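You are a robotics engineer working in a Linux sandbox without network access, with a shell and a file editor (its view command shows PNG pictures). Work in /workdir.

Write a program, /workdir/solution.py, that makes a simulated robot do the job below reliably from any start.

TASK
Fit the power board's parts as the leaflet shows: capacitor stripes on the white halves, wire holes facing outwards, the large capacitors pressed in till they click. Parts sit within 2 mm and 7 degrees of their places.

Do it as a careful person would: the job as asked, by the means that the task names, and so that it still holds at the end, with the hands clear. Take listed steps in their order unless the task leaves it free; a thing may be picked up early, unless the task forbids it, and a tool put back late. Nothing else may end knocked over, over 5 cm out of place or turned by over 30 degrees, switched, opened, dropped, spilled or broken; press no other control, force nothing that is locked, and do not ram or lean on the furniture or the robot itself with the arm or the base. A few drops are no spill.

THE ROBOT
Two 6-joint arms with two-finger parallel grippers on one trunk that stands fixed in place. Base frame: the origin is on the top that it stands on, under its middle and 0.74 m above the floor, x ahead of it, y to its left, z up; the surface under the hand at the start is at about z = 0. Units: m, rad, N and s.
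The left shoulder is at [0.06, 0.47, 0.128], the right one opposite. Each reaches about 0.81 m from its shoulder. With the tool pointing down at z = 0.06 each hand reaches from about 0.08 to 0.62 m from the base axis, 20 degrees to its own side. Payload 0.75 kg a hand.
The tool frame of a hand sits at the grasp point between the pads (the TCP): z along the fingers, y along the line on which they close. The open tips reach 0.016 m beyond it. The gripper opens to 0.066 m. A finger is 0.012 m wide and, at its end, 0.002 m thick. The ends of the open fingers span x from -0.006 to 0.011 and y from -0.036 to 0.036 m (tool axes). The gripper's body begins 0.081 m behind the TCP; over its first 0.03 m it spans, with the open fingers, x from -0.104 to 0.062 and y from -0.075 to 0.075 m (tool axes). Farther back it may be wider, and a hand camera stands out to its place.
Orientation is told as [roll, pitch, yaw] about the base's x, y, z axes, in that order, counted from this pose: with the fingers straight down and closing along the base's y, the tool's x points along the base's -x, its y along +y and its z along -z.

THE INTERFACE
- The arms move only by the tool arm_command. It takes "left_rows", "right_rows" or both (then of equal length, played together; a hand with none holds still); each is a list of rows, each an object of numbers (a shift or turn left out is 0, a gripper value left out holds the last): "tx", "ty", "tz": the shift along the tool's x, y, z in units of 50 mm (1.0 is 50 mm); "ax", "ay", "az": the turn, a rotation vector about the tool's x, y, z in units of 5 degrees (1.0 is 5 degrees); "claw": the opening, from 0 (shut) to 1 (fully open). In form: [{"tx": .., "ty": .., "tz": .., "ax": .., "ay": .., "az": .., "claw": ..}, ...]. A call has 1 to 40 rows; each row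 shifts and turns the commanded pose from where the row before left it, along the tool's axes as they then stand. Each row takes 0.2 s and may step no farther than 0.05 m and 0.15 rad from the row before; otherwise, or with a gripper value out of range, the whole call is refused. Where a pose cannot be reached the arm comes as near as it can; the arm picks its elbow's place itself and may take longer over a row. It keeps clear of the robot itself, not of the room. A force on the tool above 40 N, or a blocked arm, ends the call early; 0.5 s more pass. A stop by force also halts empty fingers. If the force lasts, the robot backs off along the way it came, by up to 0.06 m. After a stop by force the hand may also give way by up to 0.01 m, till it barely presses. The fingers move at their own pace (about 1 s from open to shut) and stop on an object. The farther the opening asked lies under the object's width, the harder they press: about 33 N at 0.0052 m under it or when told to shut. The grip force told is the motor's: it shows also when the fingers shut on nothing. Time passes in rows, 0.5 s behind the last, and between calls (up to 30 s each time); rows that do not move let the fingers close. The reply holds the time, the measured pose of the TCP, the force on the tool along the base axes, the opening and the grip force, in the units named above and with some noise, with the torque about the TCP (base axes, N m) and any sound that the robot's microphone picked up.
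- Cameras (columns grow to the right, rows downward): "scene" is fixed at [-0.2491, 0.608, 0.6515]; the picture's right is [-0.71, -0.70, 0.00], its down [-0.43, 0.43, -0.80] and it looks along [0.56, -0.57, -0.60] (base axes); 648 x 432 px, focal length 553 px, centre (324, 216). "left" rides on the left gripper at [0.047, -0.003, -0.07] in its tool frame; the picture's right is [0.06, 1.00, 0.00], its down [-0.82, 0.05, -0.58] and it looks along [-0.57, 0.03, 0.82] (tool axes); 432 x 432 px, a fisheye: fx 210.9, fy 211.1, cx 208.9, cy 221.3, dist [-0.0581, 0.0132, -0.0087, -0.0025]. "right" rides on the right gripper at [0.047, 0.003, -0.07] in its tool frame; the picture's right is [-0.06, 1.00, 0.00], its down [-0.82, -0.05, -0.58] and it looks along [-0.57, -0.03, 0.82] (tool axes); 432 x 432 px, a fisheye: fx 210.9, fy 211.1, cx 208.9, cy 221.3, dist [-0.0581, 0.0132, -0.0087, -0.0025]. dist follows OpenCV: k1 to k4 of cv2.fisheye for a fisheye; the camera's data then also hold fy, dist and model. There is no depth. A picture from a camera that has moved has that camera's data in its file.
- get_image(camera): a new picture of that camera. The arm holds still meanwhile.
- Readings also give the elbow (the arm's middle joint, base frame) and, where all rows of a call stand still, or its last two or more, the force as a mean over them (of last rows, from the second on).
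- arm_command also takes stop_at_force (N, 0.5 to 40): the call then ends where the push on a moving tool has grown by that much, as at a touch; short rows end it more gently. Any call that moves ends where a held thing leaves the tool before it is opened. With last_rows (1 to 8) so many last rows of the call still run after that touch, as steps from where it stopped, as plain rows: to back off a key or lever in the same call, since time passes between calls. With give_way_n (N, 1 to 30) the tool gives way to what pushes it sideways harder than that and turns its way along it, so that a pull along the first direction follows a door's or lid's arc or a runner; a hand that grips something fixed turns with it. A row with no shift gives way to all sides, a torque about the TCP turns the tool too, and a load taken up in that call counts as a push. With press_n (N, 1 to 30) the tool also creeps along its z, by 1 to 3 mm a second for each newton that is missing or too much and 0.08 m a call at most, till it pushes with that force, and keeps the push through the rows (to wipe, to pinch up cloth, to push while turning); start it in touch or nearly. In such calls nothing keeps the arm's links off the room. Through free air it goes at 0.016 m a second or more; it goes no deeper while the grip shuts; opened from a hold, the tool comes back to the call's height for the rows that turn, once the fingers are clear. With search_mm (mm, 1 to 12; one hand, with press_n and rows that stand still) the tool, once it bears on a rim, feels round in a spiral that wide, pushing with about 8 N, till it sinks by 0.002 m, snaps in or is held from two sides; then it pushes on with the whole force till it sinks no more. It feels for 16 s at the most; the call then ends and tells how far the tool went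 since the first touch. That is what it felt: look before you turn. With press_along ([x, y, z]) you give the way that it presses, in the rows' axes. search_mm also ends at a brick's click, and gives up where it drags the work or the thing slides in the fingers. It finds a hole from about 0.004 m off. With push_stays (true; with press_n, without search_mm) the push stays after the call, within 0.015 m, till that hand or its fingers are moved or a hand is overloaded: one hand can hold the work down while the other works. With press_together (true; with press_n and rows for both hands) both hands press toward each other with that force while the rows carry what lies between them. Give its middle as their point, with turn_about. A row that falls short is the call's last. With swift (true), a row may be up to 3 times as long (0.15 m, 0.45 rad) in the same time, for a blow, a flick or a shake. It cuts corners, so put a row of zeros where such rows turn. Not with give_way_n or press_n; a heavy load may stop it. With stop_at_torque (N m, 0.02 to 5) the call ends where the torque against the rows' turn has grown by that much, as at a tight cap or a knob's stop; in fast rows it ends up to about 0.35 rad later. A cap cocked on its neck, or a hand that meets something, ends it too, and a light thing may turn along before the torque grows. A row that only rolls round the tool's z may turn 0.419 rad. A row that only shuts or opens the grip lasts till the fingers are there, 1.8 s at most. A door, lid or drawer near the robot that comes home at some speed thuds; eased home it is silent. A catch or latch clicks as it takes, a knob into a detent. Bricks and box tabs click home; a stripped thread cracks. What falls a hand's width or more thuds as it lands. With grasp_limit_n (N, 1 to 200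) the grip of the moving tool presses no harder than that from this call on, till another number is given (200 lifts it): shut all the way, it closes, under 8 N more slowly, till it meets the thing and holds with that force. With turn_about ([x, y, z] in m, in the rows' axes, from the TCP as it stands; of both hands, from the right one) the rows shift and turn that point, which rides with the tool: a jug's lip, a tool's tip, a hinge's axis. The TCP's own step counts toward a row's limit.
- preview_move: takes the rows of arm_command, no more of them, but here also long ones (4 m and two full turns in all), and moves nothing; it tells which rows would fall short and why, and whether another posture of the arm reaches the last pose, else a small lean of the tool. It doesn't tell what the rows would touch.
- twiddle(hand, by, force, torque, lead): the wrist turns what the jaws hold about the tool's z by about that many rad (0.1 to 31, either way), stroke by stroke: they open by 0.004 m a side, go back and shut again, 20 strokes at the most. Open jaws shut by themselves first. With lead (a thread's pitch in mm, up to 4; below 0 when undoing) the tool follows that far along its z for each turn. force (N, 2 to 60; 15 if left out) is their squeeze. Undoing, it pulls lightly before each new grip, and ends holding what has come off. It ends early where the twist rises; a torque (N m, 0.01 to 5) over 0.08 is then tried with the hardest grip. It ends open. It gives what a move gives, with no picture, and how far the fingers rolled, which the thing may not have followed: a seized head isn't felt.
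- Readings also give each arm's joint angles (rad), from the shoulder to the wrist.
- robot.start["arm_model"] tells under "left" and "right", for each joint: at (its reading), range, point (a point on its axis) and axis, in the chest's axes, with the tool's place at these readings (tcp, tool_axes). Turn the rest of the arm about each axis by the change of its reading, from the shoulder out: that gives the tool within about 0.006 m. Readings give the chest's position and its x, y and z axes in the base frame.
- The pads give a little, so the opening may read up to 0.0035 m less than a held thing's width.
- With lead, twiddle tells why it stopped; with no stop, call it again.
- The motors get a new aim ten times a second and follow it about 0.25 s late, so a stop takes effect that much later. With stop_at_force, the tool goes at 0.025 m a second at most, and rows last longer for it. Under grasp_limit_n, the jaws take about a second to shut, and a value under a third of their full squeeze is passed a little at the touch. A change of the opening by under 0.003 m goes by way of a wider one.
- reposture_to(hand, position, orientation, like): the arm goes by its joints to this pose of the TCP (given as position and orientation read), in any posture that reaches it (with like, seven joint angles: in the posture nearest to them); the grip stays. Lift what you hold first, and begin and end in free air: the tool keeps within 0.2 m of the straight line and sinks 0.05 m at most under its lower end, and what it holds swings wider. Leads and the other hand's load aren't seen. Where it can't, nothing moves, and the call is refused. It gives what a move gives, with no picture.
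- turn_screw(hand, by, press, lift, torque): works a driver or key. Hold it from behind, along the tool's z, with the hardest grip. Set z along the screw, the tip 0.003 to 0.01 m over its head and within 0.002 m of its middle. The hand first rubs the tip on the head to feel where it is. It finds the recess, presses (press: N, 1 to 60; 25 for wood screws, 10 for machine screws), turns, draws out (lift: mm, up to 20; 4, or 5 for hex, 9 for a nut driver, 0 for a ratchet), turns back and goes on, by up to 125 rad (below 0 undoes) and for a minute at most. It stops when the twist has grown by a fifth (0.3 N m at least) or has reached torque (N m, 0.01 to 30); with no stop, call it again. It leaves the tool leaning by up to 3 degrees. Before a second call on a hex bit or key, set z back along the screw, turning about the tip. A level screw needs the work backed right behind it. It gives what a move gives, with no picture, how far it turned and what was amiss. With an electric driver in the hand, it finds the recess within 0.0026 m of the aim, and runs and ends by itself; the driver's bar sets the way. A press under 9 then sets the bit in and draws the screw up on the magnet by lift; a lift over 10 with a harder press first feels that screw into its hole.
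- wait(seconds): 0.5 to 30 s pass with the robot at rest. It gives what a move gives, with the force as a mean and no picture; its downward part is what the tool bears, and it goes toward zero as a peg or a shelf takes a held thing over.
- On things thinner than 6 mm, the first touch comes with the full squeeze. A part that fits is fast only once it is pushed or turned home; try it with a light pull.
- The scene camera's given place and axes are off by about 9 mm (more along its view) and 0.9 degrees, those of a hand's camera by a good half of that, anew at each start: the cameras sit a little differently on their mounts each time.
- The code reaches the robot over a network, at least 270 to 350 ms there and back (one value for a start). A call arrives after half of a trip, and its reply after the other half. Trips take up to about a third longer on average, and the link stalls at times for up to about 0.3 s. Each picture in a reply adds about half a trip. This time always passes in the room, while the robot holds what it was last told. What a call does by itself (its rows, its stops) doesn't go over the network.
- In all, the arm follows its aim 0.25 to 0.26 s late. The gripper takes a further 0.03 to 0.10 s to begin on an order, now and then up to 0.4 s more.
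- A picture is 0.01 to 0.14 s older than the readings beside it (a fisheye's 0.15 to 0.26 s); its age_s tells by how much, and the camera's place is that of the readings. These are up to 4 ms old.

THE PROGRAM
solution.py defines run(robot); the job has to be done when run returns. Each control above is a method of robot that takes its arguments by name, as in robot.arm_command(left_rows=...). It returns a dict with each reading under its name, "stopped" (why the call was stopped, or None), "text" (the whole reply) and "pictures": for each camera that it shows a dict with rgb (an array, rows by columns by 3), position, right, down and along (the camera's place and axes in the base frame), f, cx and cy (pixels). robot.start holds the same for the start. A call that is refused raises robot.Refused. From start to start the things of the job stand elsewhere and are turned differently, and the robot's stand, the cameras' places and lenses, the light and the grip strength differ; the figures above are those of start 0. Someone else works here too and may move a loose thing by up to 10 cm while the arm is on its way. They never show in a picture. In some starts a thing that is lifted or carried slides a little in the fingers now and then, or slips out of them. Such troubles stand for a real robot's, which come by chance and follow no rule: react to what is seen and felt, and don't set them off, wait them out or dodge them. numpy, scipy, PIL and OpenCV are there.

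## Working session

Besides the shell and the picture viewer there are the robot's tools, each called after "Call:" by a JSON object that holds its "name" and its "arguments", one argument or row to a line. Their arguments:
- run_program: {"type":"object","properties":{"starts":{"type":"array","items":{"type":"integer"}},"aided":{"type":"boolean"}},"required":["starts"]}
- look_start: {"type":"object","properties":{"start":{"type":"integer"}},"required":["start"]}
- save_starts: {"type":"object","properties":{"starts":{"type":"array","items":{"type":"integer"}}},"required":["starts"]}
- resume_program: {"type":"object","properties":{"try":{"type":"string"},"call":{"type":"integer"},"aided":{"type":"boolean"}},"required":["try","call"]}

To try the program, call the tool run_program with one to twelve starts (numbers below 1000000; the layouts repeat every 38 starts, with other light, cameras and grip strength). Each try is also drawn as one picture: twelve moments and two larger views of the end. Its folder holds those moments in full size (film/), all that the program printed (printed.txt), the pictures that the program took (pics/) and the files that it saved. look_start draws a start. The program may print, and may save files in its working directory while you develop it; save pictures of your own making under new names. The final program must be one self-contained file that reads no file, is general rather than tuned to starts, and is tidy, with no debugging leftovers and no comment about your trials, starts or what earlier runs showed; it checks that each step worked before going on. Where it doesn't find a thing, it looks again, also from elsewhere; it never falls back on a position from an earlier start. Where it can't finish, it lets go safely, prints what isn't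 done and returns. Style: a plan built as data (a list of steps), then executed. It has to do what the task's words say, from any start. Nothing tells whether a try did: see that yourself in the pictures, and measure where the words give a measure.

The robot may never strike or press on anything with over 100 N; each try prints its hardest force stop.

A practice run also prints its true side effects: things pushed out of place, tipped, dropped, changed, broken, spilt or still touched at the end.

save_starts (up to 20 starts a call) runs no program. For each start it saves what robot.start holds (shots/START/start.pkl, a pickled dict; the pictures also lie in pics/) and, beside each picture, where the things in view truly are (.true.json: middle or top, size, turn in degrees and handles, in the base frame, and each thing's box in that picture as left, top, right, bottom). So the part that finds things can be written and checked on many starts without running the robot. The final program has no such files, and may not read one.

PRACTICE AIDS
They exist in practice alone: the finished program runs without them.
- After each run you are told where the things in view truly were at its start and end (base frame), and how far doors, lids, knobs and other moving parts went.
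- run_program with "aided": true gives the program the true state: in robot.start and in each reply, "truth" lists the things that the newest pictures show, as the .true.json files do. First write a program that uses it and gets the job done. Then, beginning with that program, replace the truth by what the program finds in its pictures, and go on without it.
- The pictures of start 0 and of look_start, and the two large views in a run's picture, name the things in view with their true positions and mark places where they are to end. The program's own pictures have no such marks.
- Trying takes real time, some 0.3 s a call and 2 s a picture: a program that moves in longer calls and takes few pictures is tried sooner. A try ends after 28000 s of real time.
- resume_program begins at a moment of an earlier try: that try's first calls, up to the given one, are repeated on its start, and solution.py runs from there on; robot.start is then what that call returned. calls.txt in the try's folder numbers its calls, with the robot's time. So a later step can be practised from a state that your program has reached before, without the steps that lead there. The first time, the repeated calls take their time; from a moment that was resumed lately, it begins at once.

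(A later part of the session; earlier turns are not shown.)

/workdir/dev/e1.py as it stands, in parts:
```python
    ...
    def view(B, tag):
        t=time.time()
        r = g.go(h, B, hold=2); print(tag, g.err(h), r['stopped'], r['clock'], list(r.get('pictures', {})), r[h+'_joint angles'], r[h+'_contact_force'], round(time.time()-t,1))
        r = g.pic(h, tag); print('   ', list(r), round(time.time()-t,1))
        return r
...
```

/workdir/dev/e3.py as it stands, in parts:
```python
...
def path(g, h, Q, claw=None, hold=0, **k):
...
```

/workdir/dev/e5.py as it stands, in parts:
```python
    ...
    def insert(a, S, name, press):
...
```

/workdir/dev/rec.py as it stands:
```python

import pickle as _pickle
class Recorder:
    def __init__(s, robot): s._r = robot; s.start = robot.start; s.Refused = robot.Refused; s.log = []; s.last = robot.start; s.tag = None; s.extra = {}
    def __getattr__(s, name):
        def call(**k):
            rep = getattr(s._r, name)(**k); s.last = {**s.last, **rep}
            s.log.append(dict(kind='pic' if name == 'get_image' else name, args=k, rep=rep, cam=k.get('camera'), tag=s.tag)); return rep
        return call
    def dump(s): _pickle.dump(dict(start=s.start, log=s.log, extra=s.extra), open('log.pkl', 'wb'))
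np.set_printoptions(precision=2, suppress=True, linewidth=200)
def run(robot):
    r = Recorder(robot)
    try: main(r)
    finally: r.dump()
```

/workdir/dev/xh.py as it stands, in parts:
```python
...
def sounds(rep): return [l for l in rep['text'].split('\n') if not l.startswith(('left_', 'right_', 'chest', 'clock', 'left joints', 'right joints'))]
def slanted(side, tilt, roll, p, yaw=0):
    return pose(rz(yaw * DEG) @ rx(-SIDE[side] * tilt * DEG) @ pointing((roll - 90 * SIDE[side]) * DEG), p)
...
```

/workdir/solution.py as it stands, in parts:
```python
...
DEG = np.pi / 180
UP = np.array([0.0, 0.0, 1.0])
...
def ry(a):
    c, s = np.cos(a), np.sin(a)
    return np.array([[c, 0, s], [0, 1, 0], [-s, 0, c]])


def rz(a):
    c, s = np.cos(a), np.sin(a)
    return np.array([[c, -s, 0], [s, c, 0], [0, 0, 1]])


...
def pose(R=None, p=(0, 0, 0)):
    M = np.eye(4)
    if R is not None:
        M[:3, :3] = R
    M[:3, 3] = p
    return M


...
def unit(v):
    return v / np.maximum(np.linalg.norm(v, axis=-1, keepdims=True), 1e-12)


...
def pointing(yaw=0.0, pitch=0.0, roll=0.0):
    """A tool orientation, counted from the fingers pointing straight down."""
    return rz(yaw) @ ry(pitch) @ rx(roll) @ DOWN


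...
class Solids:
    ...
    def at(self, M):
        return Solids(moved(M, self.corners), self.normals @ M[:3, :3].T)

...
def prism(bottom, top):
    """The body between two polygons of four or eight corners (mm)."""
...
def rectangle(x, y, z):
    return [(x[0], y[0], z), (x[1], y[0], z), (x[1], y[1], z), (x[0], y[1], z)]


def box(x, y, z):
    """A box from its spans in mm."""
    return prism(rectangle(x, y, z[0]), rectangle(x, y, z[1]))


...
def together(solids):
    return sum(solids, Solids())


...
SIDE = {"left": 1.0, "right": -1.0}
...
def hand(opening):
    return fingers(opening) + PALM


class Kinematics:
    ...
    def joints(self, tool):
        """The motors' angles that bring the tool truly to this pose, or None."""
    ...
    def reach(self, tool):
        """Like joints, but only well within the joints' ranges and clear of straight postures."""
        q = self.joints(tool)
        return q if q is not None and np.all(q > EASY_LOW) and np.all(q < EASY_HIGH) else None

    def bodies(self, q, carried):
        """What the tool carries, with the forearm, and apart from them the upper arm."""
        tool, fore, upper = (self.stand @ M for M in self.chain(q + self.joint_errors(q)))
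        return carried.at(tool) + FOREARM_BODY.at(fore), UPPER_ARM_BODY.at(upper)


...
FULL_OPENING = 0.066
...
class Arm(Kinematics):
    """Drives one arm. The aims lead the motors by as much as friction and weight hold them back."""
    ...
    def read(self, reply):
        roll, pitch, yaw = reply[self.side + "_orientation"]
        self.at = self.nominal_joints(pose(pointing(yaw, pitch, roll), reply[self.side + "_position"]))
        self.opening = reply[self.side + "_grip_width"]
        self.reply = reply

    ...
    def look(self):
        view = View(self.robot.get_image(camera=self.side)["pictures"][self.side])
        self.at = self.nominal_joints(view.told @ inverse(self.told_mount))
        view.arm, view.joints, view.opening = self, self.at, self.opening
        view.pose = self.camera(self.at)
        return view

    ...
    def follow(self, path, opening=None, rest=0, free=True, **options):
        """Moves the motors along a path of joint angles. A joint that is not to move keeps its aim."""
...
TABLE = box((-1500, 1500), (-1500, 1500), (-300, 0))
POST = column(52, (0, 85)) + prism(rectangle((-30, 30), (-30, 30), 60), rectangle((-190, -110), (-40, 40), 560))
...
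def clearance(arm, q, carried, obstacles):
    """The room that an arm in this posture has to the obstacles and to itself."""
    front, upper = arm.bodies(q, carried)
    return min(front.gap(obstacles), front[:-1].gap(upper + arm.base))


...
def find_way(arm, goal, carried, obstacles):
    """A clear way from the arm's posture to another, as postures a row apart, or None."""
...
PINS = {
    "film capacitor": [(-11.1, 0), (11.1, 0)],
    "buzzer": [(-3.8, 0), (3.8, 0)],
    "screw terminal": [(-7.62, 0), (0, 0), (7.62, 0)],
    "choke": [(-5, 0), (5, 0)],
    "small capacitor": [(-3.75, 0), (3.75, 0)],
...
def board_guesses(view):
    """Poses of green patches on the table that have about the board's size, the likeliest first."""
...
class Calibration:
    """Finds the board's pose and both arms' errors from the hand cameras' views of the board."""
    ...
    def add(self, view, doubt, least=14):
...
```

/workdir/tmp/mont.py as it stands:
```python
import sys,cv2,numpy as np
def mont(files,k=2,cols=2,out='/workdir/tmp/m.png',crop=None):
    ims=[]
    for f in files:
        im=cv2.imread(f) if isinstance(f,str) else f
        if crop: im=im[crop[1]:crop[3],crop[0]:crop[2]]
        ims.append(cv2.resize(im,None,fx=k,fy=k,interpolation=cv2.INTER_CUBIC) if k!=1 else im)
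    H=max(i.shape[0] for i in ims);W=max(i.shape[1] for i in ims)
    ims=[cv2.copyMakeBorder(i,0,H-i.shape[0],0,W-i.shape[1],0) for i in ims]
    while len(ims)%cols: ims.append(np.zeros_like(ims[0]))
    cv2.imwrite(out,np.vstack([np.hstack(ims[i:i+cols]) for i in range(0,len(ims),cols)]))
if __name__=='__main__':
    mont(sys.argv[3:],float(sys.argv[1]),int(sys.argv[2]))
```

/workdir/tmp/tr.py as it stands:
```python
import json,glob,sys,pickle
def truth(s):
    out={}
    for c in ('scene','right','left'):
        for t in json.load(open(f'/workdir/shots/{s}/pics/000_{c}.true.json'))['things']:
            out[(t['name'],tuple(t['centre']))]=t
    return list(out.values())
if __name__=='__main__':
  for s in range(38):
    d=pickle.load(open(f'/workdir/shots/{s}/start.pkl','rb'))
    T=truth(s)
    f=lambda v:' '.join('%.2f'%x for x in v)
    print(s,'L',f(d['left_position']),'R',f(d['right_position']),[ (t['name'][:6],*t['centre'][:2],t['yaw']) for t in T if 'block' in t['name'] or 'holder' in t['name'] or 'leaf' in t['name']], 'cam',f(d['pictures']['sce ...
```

```bash
cd /workdir/dev; cat > ../src/60_cell.py <<'EOF'


# ---------------------------------------------------------------- the two arms in the room

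class Trouble(Exception):
    """A step did not work out."""


def leaning(tilt, azimuth):
    """The turn that tips the upright by tilt towards an azimuth."""
    return rz(azimuth) @ ry(tilt) @ rz(-azimuth)


def effort(a, b):
    """How long the way between two postures is, roughly in seconds."""
    return np.linalg.norm((b - a) * [2, 2, 1.5, 0.8, 1, 0.8])


SIGHT = ry(-10 * DEG) @ UP
LOOKS = [(tilt, leaning(tilt * DEG, azimuth * DEG) @ pointing(yaw * DEG))
         for tilt in (0, 15, 30, 45) for azimuth in range(0, 360 if tilt else 1, 45) for yaw in range(0, 360, 45)]
UNSEEN = (prism(rectangle((430, 800), (-800, 300), 0), rectangle((625, 800), (-800, 300), 270))
          + box((-100, 900), (-500, 600), (0, 55)))


class Cell:
    """Both arms, and what is known of the things around them."""

    def __init__(self, robot):
        self.robot = robot
        self.arms = [Arm(side, robot) for side in SIDE]
        self.fixtures = UNSEEN
        self.parts = []

    def other(self, arm):
        return self.arms[1 - self.arms.index(arm)]

    def scenery(self, without=None):
        loose = [part.solids() for part in self.parts if part is not without and part.holder is None]
        return TABLE + POST + self.fixtures + together(loose)

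    def carried(self, arm, opening=0.0):
        held = [part.kind.solids.at(part.pose) for part in self.parts if part.holder is arm]
        return hand(round(max(opening, arm.opening), 3)) + together(held)

    def body(self, arm):
        return together(arm.bodies(arm.at, self.carried(arm))) + arm.base

    def travel(self, arm, goal, opening=None, rest=0):
        """Takes an arm to a posture by a clear way. The other one makes room if it has to."""
        other, carried = self.other(arm), self.carried(arm, opening or 0.0)
        way = None
        if clearance(arm, goal, carried, self.body(other)) > 0.002:
            way = find_way(arm, goal, carried, self.scenery() + self.body(other))
        if way is None and effort(other.at, self.parking(other)) > 0.2 and effort(goal, self.parking(arm)) > 0.2:
            self.park(other)
            way = find_way(arm, goal, carried, self.scenery() + self.body(other))
        if way is None:
            raise Trouble(f"no clear way for the {arm.side} arm")
        stopped = arm.follow(way, opening, rest)["stopped"]
        if stopped:
            raise Trouble(f"the {arm.side} arm was stopped on its way: {stopped}")

    @staticmethod
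    def parking(arm):
        return arm.joints(pose(pointing(), (0.27, 0.37 * SIDE[arm.side], 0.2)))

    def park(self, arm):
        if effort(arm.at, self.parking(arm)) > 0.2:
            self.travel(arm, self.parking(arm))

    def viewpoints(self, arm, target, distance, shun=()):
        """Free postures that show a point to an arm's camera from above, but unlike the shunned views."""
        options, before = [], [unit(target - view.pose[:3, 3]) for view in shun]
        for tilt, R in LOOKS:
            sight = R @ SIGHT
            q = arm.reach(pose(R, target - sight * distance - R @ arm.mount[:3, 3]))
            if q is not None:
                alike = sum(max(0.0, 45 - np.arccos(min(sight @ d, 1.0)) / DEG) for d in before)
                options.append((effort(arm.at, q) + 3 * np.arccos(-sight[2]) ** 2 + 0.02 * tilt + 0.15 * alike, q))
        scenery, carried = self.scenery(), self.carried(arm, FULL_OPENING)
        for _, q in sorted(options, key=lambda option: option[0]):
            if clearance(arm, q, carried, scenery) > 0.012:
                yield q

    def look_at(self, arm, target, distance, shun=()):
        """A picture of a point from about that far, taken with the fingers wide open, or None."""
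        for farther in (1, 1.3):
            for q in self.viewpoints(arm, np.array(target), distance * farther, shun):
                self.travel(arm, q, FULL_OPENING, rest=2)
                return arm.look()
        return None

    def nearest_arm(self, point):
        return min(self.arms, key=lambda arm: np.linalg.norm(arm.shoulder - point))
EOF
cat > d1.py <<'EOF'
def calibrate(c):
    r = c.robot; r.tag = 'cal'; C = None
    for a in c.arms: c.park(a)
    for a in c.arms:
        g = a.sign; mid = np.array([0.25, 0, 0.02]) if C is None else C.board[:3, 3]; shun = []
        for _ in range(4):
            v = c.look_at(a, mid, 0.19, shun); ok = False; Bs = board_guesses(v); shun = [v]
            for B in Bs:
                T = Calibration(c.arms, B) if C is None else C
                ok = T.add(v, 0.02 if C is None else 0.06)
                if ok: C = T; break
            if ok: break
            if Bs: mid = Bs[0][:3, 3]
            print('again', a.side, mid)
        b = C.board[:3, 3]; n = 1
        for yaw, pitch, roll, d, dx, dy in ((150, 20, 0, .09, 0, -.04), (110, -10, 15, .11, 0, .02), (70, 25, -20, .1, -.02, -.04), (30, -15, 20, .09, .02, 0), (0, 10, 0, .13, 0, -.03), (20, 30, 10, .08, 0, -.05), (-80, 0, 35, .1, 0, -.03)):
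            R = pointing(g * yaw * DEG, pitch * DEG, roll * g * DEG); B = pose(R, np.array([b[0] + dx, b[1] + g * dy, .02]) - R @ [-0.45, 0, 0.89] * d); B[2, 3] = max(B[2, 3], 0.085)
            if a.reach(B) is not None: c.travel(a, a.reach(B), rest=3); n += C.add(a.look(), 0.03 if n < 2 else 0.014)
        r.tag = 'survey'
        for x, y in ((0.34, 0.08), (0.48, 0.08), (0.48, 0.24), (0.48, 0.4), (0.34, 0.44), (0.34, 0.24), (0.2, 0.38), (0.2, 0.24), (0.06, 0.24), (0.12, 0.08)):
            if a.side == 'left' or y < 0.3: c.look_at(a, (x, y * SIDE[a.side], 0), 0.24)
        r.tag = 'cal'; c.park(a)
    r.extra['errors'] = {a.side: a.errors for a in c.arms}; r.extra['board'] = C.board
def main(r):
    c = Cell(r); r.arms_ = {a.side: a for a in c.arms}; calibrate(c)
    r.tag = 'scene'; r.get_image(camera='scene')
    seen = {(t['name'], round(t['centre'][0], 2), round(t['centre'][1], 2)): t for e in [dict(rep=r.start)] + r.log for t in e['rep'].get('truth', []) if t['name'] in PINS}
    for t in sorted(seen.values(), key=lambda t: -t['centre'][1]):
        p = np.array(t['centre']); a = c.nearest_arm(p); r.tag = (t['name'], tuple(t['centre']))
        v = c.look_at(a, p, 0.14)
        if v: c.look_at(a, p, 0.14, [v])
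        else: print('no view', r.tag)
EOF
python - <<'EOF'
s=open('/workdir/dev/xh.py').read()
open('/workdir/dev/hooks.py','w').write(s[:s.index('def slanted')])
EOF
cat ../src/*.py rec.py hooks.py d1.py > ../solution.py; python - <<'EOF'
import sys; sys.path.insert(0,'/workdir/dev')
from lib import *
for s in range(38):
    o=[(t['name'][:9],t['tilt'],t['centre'][:2]) for t in truth(s) if t['name'] in PINS and (6<t['tilt']<85 or (t['name']=='heat sink' and t['tilt']==90 and t['centre'][2]>0.01) or (t['name']=='power relay' and t['tilt']==90))]
    if o: print(s,o)
EOF
```

```text
3 [('power rel', 90, [0.342, 0.38])]
7 [('power rel', 90, [0.492, 0.259]), ('power rel', 90, [0.494, 0.302]), ('large cap', 62, [0.489, 0.095])]
8 [('transform', 19, [0.259, 0.084])]
11 [('transform', 33, [0.482, 0.342])]
12 [('power rel', 90, [0.197, -0.22])]
16 [('large cap', 79, [0.332, 0.071])]
19 [('transform', 12, [0.205, 0.158])]
21 [('large cap', 46, [0.298, 0.067])]
22 [('power rel', 17, [0.479, -0.282]), ('transform', 24, [0.209, 0.347])]
23 [('transform', 28, [0.471, 0.265]), ('heat sink', 90, [0.159, -0.215])]
25 [('transform', 13, [0.193, 0.333]), ('heat sink', 44, [0.403, -0.25])]
26 [('power rel', 14, [0.317, 0.137])]
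27 [('small cap', 68, [0.195, -0.202])]
31 [('heat sink', 65, [0.24, -0.275])]
35 [('transform', 12, [0.448, 0.186])]
36 [('small cap', 46, [0.224, -0.328])]
```

Call:
{"name": "run_program", "arguments": {
  "starts": [7,11,21,22,23,25,4,36],
  "aided": true
}}

```text
start 7: the program ran to its end; ended at 247 s after 126 calls; force stops 0; side effects: none; picture: runs/016_start7/film.png
truly, at the start (base frame, m): buzzer middle [0.168, 0.023, 0.01], turned -57.0 degrees; film capacitor middle [0.405, 0.014, 0.006], turned 153.0 degrees; screw terminal middle [0.439, 0.012, 0.006], turned -55.0 degrees; screw terminal middle [0.215, 0.419, 0.006], turned 110.0 degrees; choke middle [0.159, 0.154, 0.014], turned 136.0 degrees; small capacitor middle [0.383, -0.056, 0.008], turned -115.0 degrees; small capacitor middle [0.346, 0.411, 0.008], turned 47.0 degrees; power relay middle [0.179, -0.182, 0.016], turned -60.0 degrees; power relay middle [0.492, 0.259, 0.007], turned -94.0 degrees; power relay middle [0.494, 0.302, 0.007], turned -108.0 degrees; transformer middle [0.171, 0.309, 0.017], turned -160.0 degrees; heat sink middle [0.406, -0.131, 0.007], turned 93.0 degrees; large capacitor middle [0.489, 0.095, 0.018], turned 101.0 degrees; large capacitor middle [0.419, 0.125, 0.013], turned 170.0 degrees; clock module middle [0.409, -0.411, 0.017], turned -90.0 degrees; control knob middle [0.351, -0.387, 0.022], turned -90.0 degrees
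truly, at the end (base frame, m): buzzer middle [0.168, 0.023, 0.01], turned -57.0 degrees; film capacitor middle [0.405, 0.014, 0.006], turned 153.0 degrees; screw terminal middle [0.439, 0.012, 0.006], turned -55.0 degrees; screw terminal middle [0.215, 0.419, 0.006], turned 110.0 degrees; choke middle [0.159, 0.154, 0.014], turned 136.0 degrees; small capacitor middle [0.383, -0.056, 0.008], turned -115.0 degrees; small capacitor middle [0.346, 0.411, 0.008], turned 47.0 degrees; power relay middle [0.179, -0.182, 0.016], turned -60.0 degrees; power relay middle [0.492, 0.259, 0.007], turned -94.0 degrees; power relay middle [0.494, 0.302, 0.007], turned -108.0 degrees; transformer middle [0.171, 0.309, 0.017], turned -160.0 degrees; heat sink middle [0.406, -0.131, 0.007], turned 93.0 degrees; large capacitor middle [0.489, 0.095, 0.018], turned 101.0 degrees; large capacitor middle [0.419, 0.125, 0.013], turned 170.0 degrees; spacer middle [0.235, -0.315, 0.025], turned -90.0 degrees; narrow parts block middle [0.325, -0.215, 0.006], turned -90.0 degrees

start 11: the program ran to its end; ended at 253 s after 125 calls; force stops 0; side effects: none; picture: runs/016_start11/film.png
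truly, at the start (base frame, m): buzzer middle [0.471, -0.155, 0.01], turned -135.0 degrees; film capacitor middle [0.43, 0.099, 0.006], turned -98.0 degrees; screw terminal middle [0.45, 0.133, 0.006], turned -9.0 degrees; screw terminal middle [0.132, 0.075, 0.006], turned 150.0 degrees; choke middle [0.156, 0.344, 0.014], turned -156.0 degrees; small capacitor middle [0.144, -0.094, 0.008], turned 172.0 degrees; small capacitor middle [0.336, 0.4, 0.008], turned -4.0 degrees; power relay middle [0.115, -0.129, 0.016], turned 20.0 degrees; power relay middle [0.451, -0.082, 0.016], turned 74.0 degrees; power relay middle [0.398, 0.05, 0.016], turned 175.0 degrees; transformer middle [0.482, 0.342, 0.019], turned -120.0 degrees; heat sink middle [0.365, -0.268, 0.007], turned 0.0 degrees; large capacitor middle [0.193, 0.179, 0.013], turned -86.0 degrees; large capacitor middle [0.33, 0.18, 0.029], turned -170.0 degrees; power board holder middle [0.275, -0.02, 0.014], turned -90.0 degrees; narrow parts block middle [0.325, -0.215, 0.006], turned -90.0 degrees
truly, at the end (base frame, m): buzzer middle [0.471, -0.155, 0.01], turned -135.0 degrees; film capacitor middle [0.43, 0.099, 0.006], turned -98.0 degrees; screw terminal middle [0.45, 0.133, 0.006], turned -9.0 degrees; screw terminal middle [0.132, 0.075, 0.006], turned 150.0 degrees; choke middle [0.156, 0.344, 0.014], turned -156.0 degrees; small capacitor middle [0.144, -0.094, 0.008], turned 172.0 degrees; small capacitor middle [0.336, 0.4, 0.008], turned -4.0 degrees; power relay middle [0.115, -0.129, 0.016], turned 20.0 degrees; power relay middle [0.451, -0.082, 0.016], turned 74.0 degrees; power relay middle [0.398, 0.05, 0.016], turned 175.0 degrees; transformer middle [0.482, 0.342, 0.019],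 turned -120.0 degrees; heat sink middle [0.365, -0.268, 0.007], turned 0.0 degrees; large capacitor middle [0.193, 0.179, 0.013], turned -86.0 degrees; large capacitor middle [0.33, 0.18, 0.029], turned -170.0 degrees; thumb nut middle [0.293, -0.315, 0.021], turned -90.0 degrees; terminal plug middle [0.351, -0.315, 0.017], turned -90.0 degrees

start 21: the program ran to its end; ended at 250 s after 122 calls; force stops 0; side effects: none; picture: runs/016_start21/film.png
truly, at the start (base frame, m): buzzer middle [0.171, 0.03, 0.01], turned -14.0 degrees; film capacitor middle [0.145, 0.1, 0.006], turned 146.0 degrees; screw terminal middle [0.185, 0.28, 0.006], turned -81.0 degrees; screw terminal middle [0.117, 0.158, 0.006], turned -32.0 degrees; choke middle [0.443, -0.09, 0.014], turned 5.0 degrees; small capacitor middle [0.408, -0.104, 0.008], turned 16.0 degrees; small capacitor middle [0.365, 0.38, 0.008], turned -52.0 degrees; power relay middle [0.397, -0.184, 0.016], turned 133.0 degrees; power relay middle [0.403, 0.0, 0.016], turned -163.0 degrees; power relay middle [0.119, 0.034, 0.016], turned -141.0 degrees; transformer middle [0.504, 0.286, 0.017], turned 1.0 degrees; heat sink middle [0.115, -0.207, 0.007], turned -174.0 degrees; large capacitor middle [0.463, -0.01, 0.013], turned -13.0 degrees; large capacitor middle [0.298, 0.067, 0.02], turned 19.0 degrees; power board holder middle [0.275, -0.07, 0.014], turned -90.0 degrees; wide parts block middle [0.333, 0.207, 0.006], turned -90.0 degrees
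truly, at the end (base frame, m): buzzer middle [0.171, 0.03, 0.01], turned -14.0 degrees; film capacitor middle [0.145, 0.1, 0.006], turned 146.0 degrees; screw terminal middle [0.185, 0.28, 0.006], turned -81.0 degrees; choke middle [0.443, -0.09, 0.014], turned 5.0 degrees; small capacitor middle [0.408, -0.104, 0.008], turned 16.0 degrees; small capacitor middle [0.365, 0.38, 0.008], turned -52.0 degrees; power relay middle [0.397, -0.184, 0.016], turned 133.0 degrees; power relay middle [0.403, 0.0, 0.016], turned -163.0 degrees; power relay middle [0.119, 0.034, 0.016], turned -141.0 degrees; transformer middle [0.504, 0.286, 0.017], turned 1.0 degrees; heat sink middle [0.115, -0.207, 0.007], turned -174.0 degrees; large capacitor middle [0.463, -0.01, 0.013], turned -13.0 degrees; large capacitor middle [0.298, 0.067, 0.02], turned 19.0 degrees; spacer middle [0.235, -0.365, 0.025], turned -90.0 degrees; narrow parts block middle [0.325, -0.265, 0.006], turned -90.0 degrees; power board holder middle [0.275, -0.07, 0.014], turned -90.0 degrees

start 22: the program ran to its end; ended at 234 s after 125 calls; force stops 0; side effects: none; picture: runs/016_start22/film.png
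truly, at the start (base frame, m): film capacitor middle [0.52, 0.281, 0.006], turned -168.0 degrees; screw terminal middle [0.452, 0.0, 0.006], turned -6.0 degrees; screw terminal middle [0.421, 0.434, 0.006], turned 124.0 degrees; choke middle [0.2, 0.149, 0.01], turned -73.0 degrees; small capacitor middle [0.355, -0.16, 0.008], turned -64.0 degrees; small capacitor middle [0.481, 0.382, 0.008], turned -117.0 degrees; power relay middle [0.479, -0.282, 0.018], turned -118.0 degrees; power relay middle [0.163, 0.293, 0.016], turned -14.0 degrees; power relay middle [0.108, 0.182, 0.016], turned 107.0 degrees; transformer middle [0.209, 0.347, 0.019], turned 89.0 degrees; heat sink middle [0.416, -0.137, 0.007], turned -95.0 degrees; large capacitor middle [0.258, 0.257, 0.03], turned 61.0 degrees; large capacitor middle [0.43, 0.072, 0.013], turned 120.0 degrees; clock module middle [0.409, -0.411, 0.017], turned -90.0 degrees; control knob middle [0.351, -0.387, 0.022], turned -90.0 degrees; blade fuse middle [0.409, -0.363, 0.017], turned -90.0 degrees
truly, at the end (base frame, m): buzzer middle [0.095, -0.038, 0.01], turned 170.0 degrees; film capacitor middle [0.52, 0.281, 0.006], turned -168.0 degrees; screw terminal middle [0.452, 0.0, 0.006], turned -6.0 degrees; screw terminal middle [0.421, 0.434, 0.006], turned 124.0 degrees; choke middle [0.2, 0.149, 0.01], turned -73.0 degrees; small capacitor middle [0.355, -0.16, 0.008], turned -64.0 degrees; small capacitor middle [0.481, 0.382, 0.008], turned -117.0 degrees; power relay middle [0.479, -0.282, 0.018], turned -118.0 degrees; power relay middle [0.163, 0.293, 0.016], turned -14.0 degrees; power relay middle [0.108, 0.182, 0.016], turned 107.0 degrees; transformer middle [0.209, 0.347, 0.019], turned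 89.0 degrees; heat sink middle [0.416, -0.137, 0.007], turned -95.0 degrees; large capacitor middle [0.258, 0.257, 0.03], turned 61.0 degrees; large capacitor middle [0.43, 0.072, 0.013], turned 120.0 degrees; terminal plug middle [0.409, -0.315, 0.017], turned -90.0 degrees; terminal plug middle [0.351, -0.315, 0.017], turned -90.0 degrees

start 23: the program ran to its end; ended at 232 s after 121 calls; force stops 0; side effects: none; picture: runs/016_start23/film.png
truly, at the start (base frame, m): buzzer middle [0.473, -0.056, 0.01], turned 1.0 degrees; film capacitor middle [0.151, 0.218, 0.006], turned -115.0 degrees; screw terminal middle [0.286, 0.406, 0.006], turned 126.0 degrees; choke middle [0.227, 0.133, 0.01], turned 177.0 degrees; small capacitor middle [0.161, -0.063, 0.008], turned -104.0 degrees; small capacitor middle [0.101, 0.186, 0.008], turned 46.0 degrees; power relay middle [0.451, -0.203, 0.016], turned 98.0 degrees; power relay middle [0.171, 0.112, 0.016], turned 177.0 degrees; power relay middle [0.58, 0.255, 0.016], turned 0.0 degrees; transformer middle [0.471, 0.265, 0.019], turned -101.0 degrees; heat sink middle [0.159, -0.215, 0.016], turned 92.0 degrees; large capacitor middle [0.315, 0.396, 0.012], turned 121.0 degrees; large capacitor middle [0.428, 0.055, 0.013], turned 125.0 degrees; power board holder middle [0.275, -0.02, 0.014], turned -90.0 degrees; narrow parts block middle [0.287, -0.192, 0.006], turned -88.0 degrees; wide parts block middle [0.332, 0.258, 0.006], turned -90.0 degrees
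truly, at the end (base frame, m): buzzer middle [0.473, -0.056, 0.01], turned 1.0 degrees; film capacitor middle [0.151, 0.218, 0.006], turned -115.0 degrees; screw terminal middle [0.476, 0.183, 0.006], turned -101.0 degrees; screw terminal middle [0.286, 0.406, 0.006], turned 126.0 degrees; choke middle [0.227, 0.133, 0.01], turned 177.0 degrees; small capacitor middle [0.161, -0.063, 0.008], turned -104.0 degrees; small capacitor middle [0.101, 0.186, 0.008], turned 46.0 degrees; power relay middle [0.451, -0.203, 0.016], turned 98.0 degrees; power relay middle [0.171, 0.112, 0.016], turned 177.0 degrees; power relay middle [0.58, 0.255, 0.016], turned 0.0 degrees; transformer middle [0.471, 0.265, 0.019], turned -101.0 degrees; heat sink middle [0.159, -0.215, 0.016], turned 92.0 degrees; large capacitor middle [0.315, 0.396, 0.012], turned 121.0 degrees; large capacitor middle [0.428, 0.055, 0.013], turned 125.0 degrees; spacer middle [0.235, -0.315, 0.025], turned -90.0 degrees; spacer middle [0.235, -0.363, 0.025], turned -90.0 degrees
no view ('power relay', (0.58, 0.255, 0.016))

start 25: the program ran to its end; ended at 239 s after 126 calls; force stops 0; side effects: none; picture: runs/016_start25/film.png
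truly, at the start (base frame, m): buzzer middle [0.386, 0.016, 0.01], turned 32.0 degrees; film capacitor middle [0.415, 0.079, 0.006], turned 14.0 degrees; screw terminal middle [0.425, 0.135, 0.006], turned -157.0 degrees; screw terminal middle [0.189, 0.184, 0.006], turned 103.0 degrees; choke middle [0.396, -0.058, 0.014], turned -58.0 degrees; small capacitor middle [0.479, 0.001, 0.008], turned -137.0 degrees; small capacitor middle [0.532, 0.342, 0.008], turned 175.0 degrees; power relay middle [0.53, -0.284, 0.016], turned 97.0 degrees; power relay middle [0.167, 0.099, 0.016], turned -146.0 degrees; power relay middle [0.394, 0.393, 0.016], turned 137.0 degrees; transformer middle [0.193, 0.333, 0.019], turned 2.0 degrees; heat sink middle [0.403, -0.25, 0.016], turned 0.0 degrees; large capacitor middle [0.085, 0.202, 0.013], turned 147.0 degrees; large capacitor middle [0.122, -0.051, 0.013], turned 57.0 degrees; clock module middle [0.409, -0.411, 0.017], turned -90.0 degrees; control knob middle [0.351, -0.387, 0.022], turned -90.0 degrees
truly, at the end (base frame, m): buzzer middle [0.386, 0.016, 0.01], turned 32.0 degrees; film capacitor middle [0.415, 0.079, 0.006], turned 14.0 degrees; screw terminal middle [0.425, 0.135, 0.006], turned -157.0 degrees; screw terminal middle [0.189, 0.184, 0.006], turned 103.0 degrees; choke middle [0.396, -0.058, 0.014], turned -58.0 degrees; small capacitor middle [0.479, 0.001, 0.008], turned -137.0 degrees; small capacitor middle [0.532, 0.342, 0.008], turned 175.0 degrees; power relay middle [0.53, -0.284, 0.016], turned 97.0 degrees; power relay middle [0.167, 0.099, 0.016], turned -146.0 degrees; power relay middle [0.394, 0.393, 0.016], turned 137.0 degrees; transformer middle [0.193, 0.333, 0.019], turned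 2.0 degrees; heat sink middle [0.403, -0.25, 0.016], turned 0.0 degrees; large capacitor middle [0.085, 0.202, 0.013], turned 147.0 degrees; large capacitor middle [0.122, -0.051, 0.013], turned 57.0 degrees; terminal plug middle [0.409, -0.315, 0.017], turned -90.0 degrees; blade fuse middle [0.409, -0.363, 0.017], turned -90.0 degrees

start 4: the program ran to its end; ended at 244 s after 126 calls; force stops 0; side effects: none; picture: runs/016_start4/film.png
truly, at the start (base frame, m): buzzer middle [0.46, 0.012, 0.01], turned 163.0 degrees; film capacitor middle [0.24, 0.324, 0.019], turned 78.0 degrees; screw terminal middle [0.422, -0.026, 0.006], turned -170.0 degrees; screw terminal middle [0.0, 0.168, 0.006], turned -65.0 degrees; choke middle [0.39, 0.117, 0.014], turned -165.0 degrees; small capacitor middle [0.139, -0.144, 0.008], turned 64.0 degrees; small capacitor middle [0.483, 0.223, 0.008], turned -125.0 degrees; power relay middle [0.43, -0.136, 0.016], turned 53.0 degrees; power relay middle [0.125, 0.122, 0.016], turned 1.0 degrees; power relay middle [0.244, 0.424, 0.016], turned -107.0 degrees; transformer middle [0.338, 0.425, 0.017], turned 74.0 degrees; heat sink middle [0.274, -0.236, 0.028], turned 6.0 degrees; large capacitor middle [0.462, 0.387, 0.013], turned 36.0 degrees; large capacitor middle [0.37, 0.33, 0.03], turned 26.0 degrees; clock module middle [0.409, -0.411, 0.017], turned -90.0 degrees; control knob middle [0.351, -0.387, 0.022], turned -90.0 degrees
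truly, at the end (base frame, m): buzzer middle [0.46, 0.012, 0.01], turned 163.0 degrees; film capacitor middle [0.24, 0.324, 0.019], turned 78.0 degrees; screw terminal middle [0.422, -0.026, 0.006], turned -170.0 degrees; screw terminal middle [0.0, 0.168, 0.006], turned -65.0 degrees; choke middle [0.39, 0.117, 0.014], turned -165.0 degrees; small capacitor middle [0.139, -0.144, 0.008], turned 64.0 degrees; small capacitor middle [0.483, 0.223, 0.008], turned -125.0 degrees; power relay middle [0.43, -0.136, 0.016], turned 53.0 degrees; power relay middle [0.125, 0.122, 0.016], turned 1.0 degrees; power relay middle [0.244, 0.424, 0.016], turned -107.0 degrees; transformer middle [0.338, 0.425, 0.017], turned 74.0 degrees; heat sink middle [0.274, -0.236, 0.028], turned 6.0 degrees; large capacitor middle [0.462, 0.387, 0.013], turned 36.0 degrees; large capacitor middle [0.37, 0.33, 0.03], turned 26.0 degrees; narrow parts block middle [0.343, -0.22, 0.006], turned -84.0 degrees; thumb nut middle [0.293, -0.315, 0.021], turned -90.0 degrees

start 36: the program ran to its end; ended at 259 s after 126 calls; force stops 0; side effects: none; picture: runs/016_start36/film.png
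truly, at the start (base frame, m): buzzer middle [0.105, -0.205, 0.01], turned 11.0 degrees; film capacitor middle [0.404, -0.013, 0.006], turned -26.0 degrees; screw terminal middle [0.065, 0.341, 0.006], turned 171.0 degrees; screw terminal middle [0.138, 0.312, 0.006], turned -63.0 degrees; choke middle [0.03, 0.145, 0.014], turned 97.0 degrees; small capacitor middle [0.224, -0.328, 0.012], turned -2.0 degrees; small capacitor middle [-0.007, 0.098, 0.008], turned -111.0 degrees; power relay middle [0.075, 0.033, 0.016], turned -137.0 degrees; power relay middle [0.395, -0.059, 0.016], turned 108.0 degrees; power relay middle [0.441, 0.257, 0.016], turned -135.0 degrees; transformer middle [0.262, 0.39, 0.017], turned -2.0 degrees; heat sink middle [0.385, -0.15, 0.007], turned 0.0 degrees; large capacitor middle [0.257, 0.278, 0.03], turned -83.0 degrees; large capacitor middle [0.412, 0.083, 0.013], turned -35.0 degrees; clock module middle [0.359, -0.461, 0.017], turned -90.0 degrees; blade fuse middle [0.359, -0.413, 0.017], turned -90.0 degrees
truly, at the end (base frame, m): buzzer middle [0.105, -0.205, 0.01], turned 11.0 degrees; film capacitor middle [0.404, -0.013, 0.006], turned -26.0 degrees; screw terminal middle [0.065, 0.341, 0.006], turned 171.0 degrees; screw terminal middle [0.138, 0.312, 0.006], turned -63.0 degrees; choke middle [0.03, 0.145, 0.014], turned 97.0 degrees; small capacitor middle [0.224, -0.328, 0.012], turned -2.0 degrees; small capacitor middle [-0.007, 0.098, 0.008], turned -111.0 degrees; power relay middle [0.075, 0.033, 0.016], turned -137.0 degrees; power relay middle [0.395, -0.059, 0.016], turned 108.0 degrees; power relay middle [0.441, 0.257, 0.016], turned -135.0 degrees; transformer middle [0.262, 0.39, 0.017], turned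 -2.0 degrees; heat sink middle [0.385, -0.15, 0.007], turned 0.0 degrees; large capacitor middle [0.257, 0.278, 0.03], turned -83.0 degrees; large capacitor middle [0.412, 0.083, 0.013], turned -35.0 degrees; thumb nut middle [0.243, -0.365, 0.021], turned -90.0 degrees; narrow parts block middle [0.239, -0.285, 0.006], turned -92.0 degrees
```

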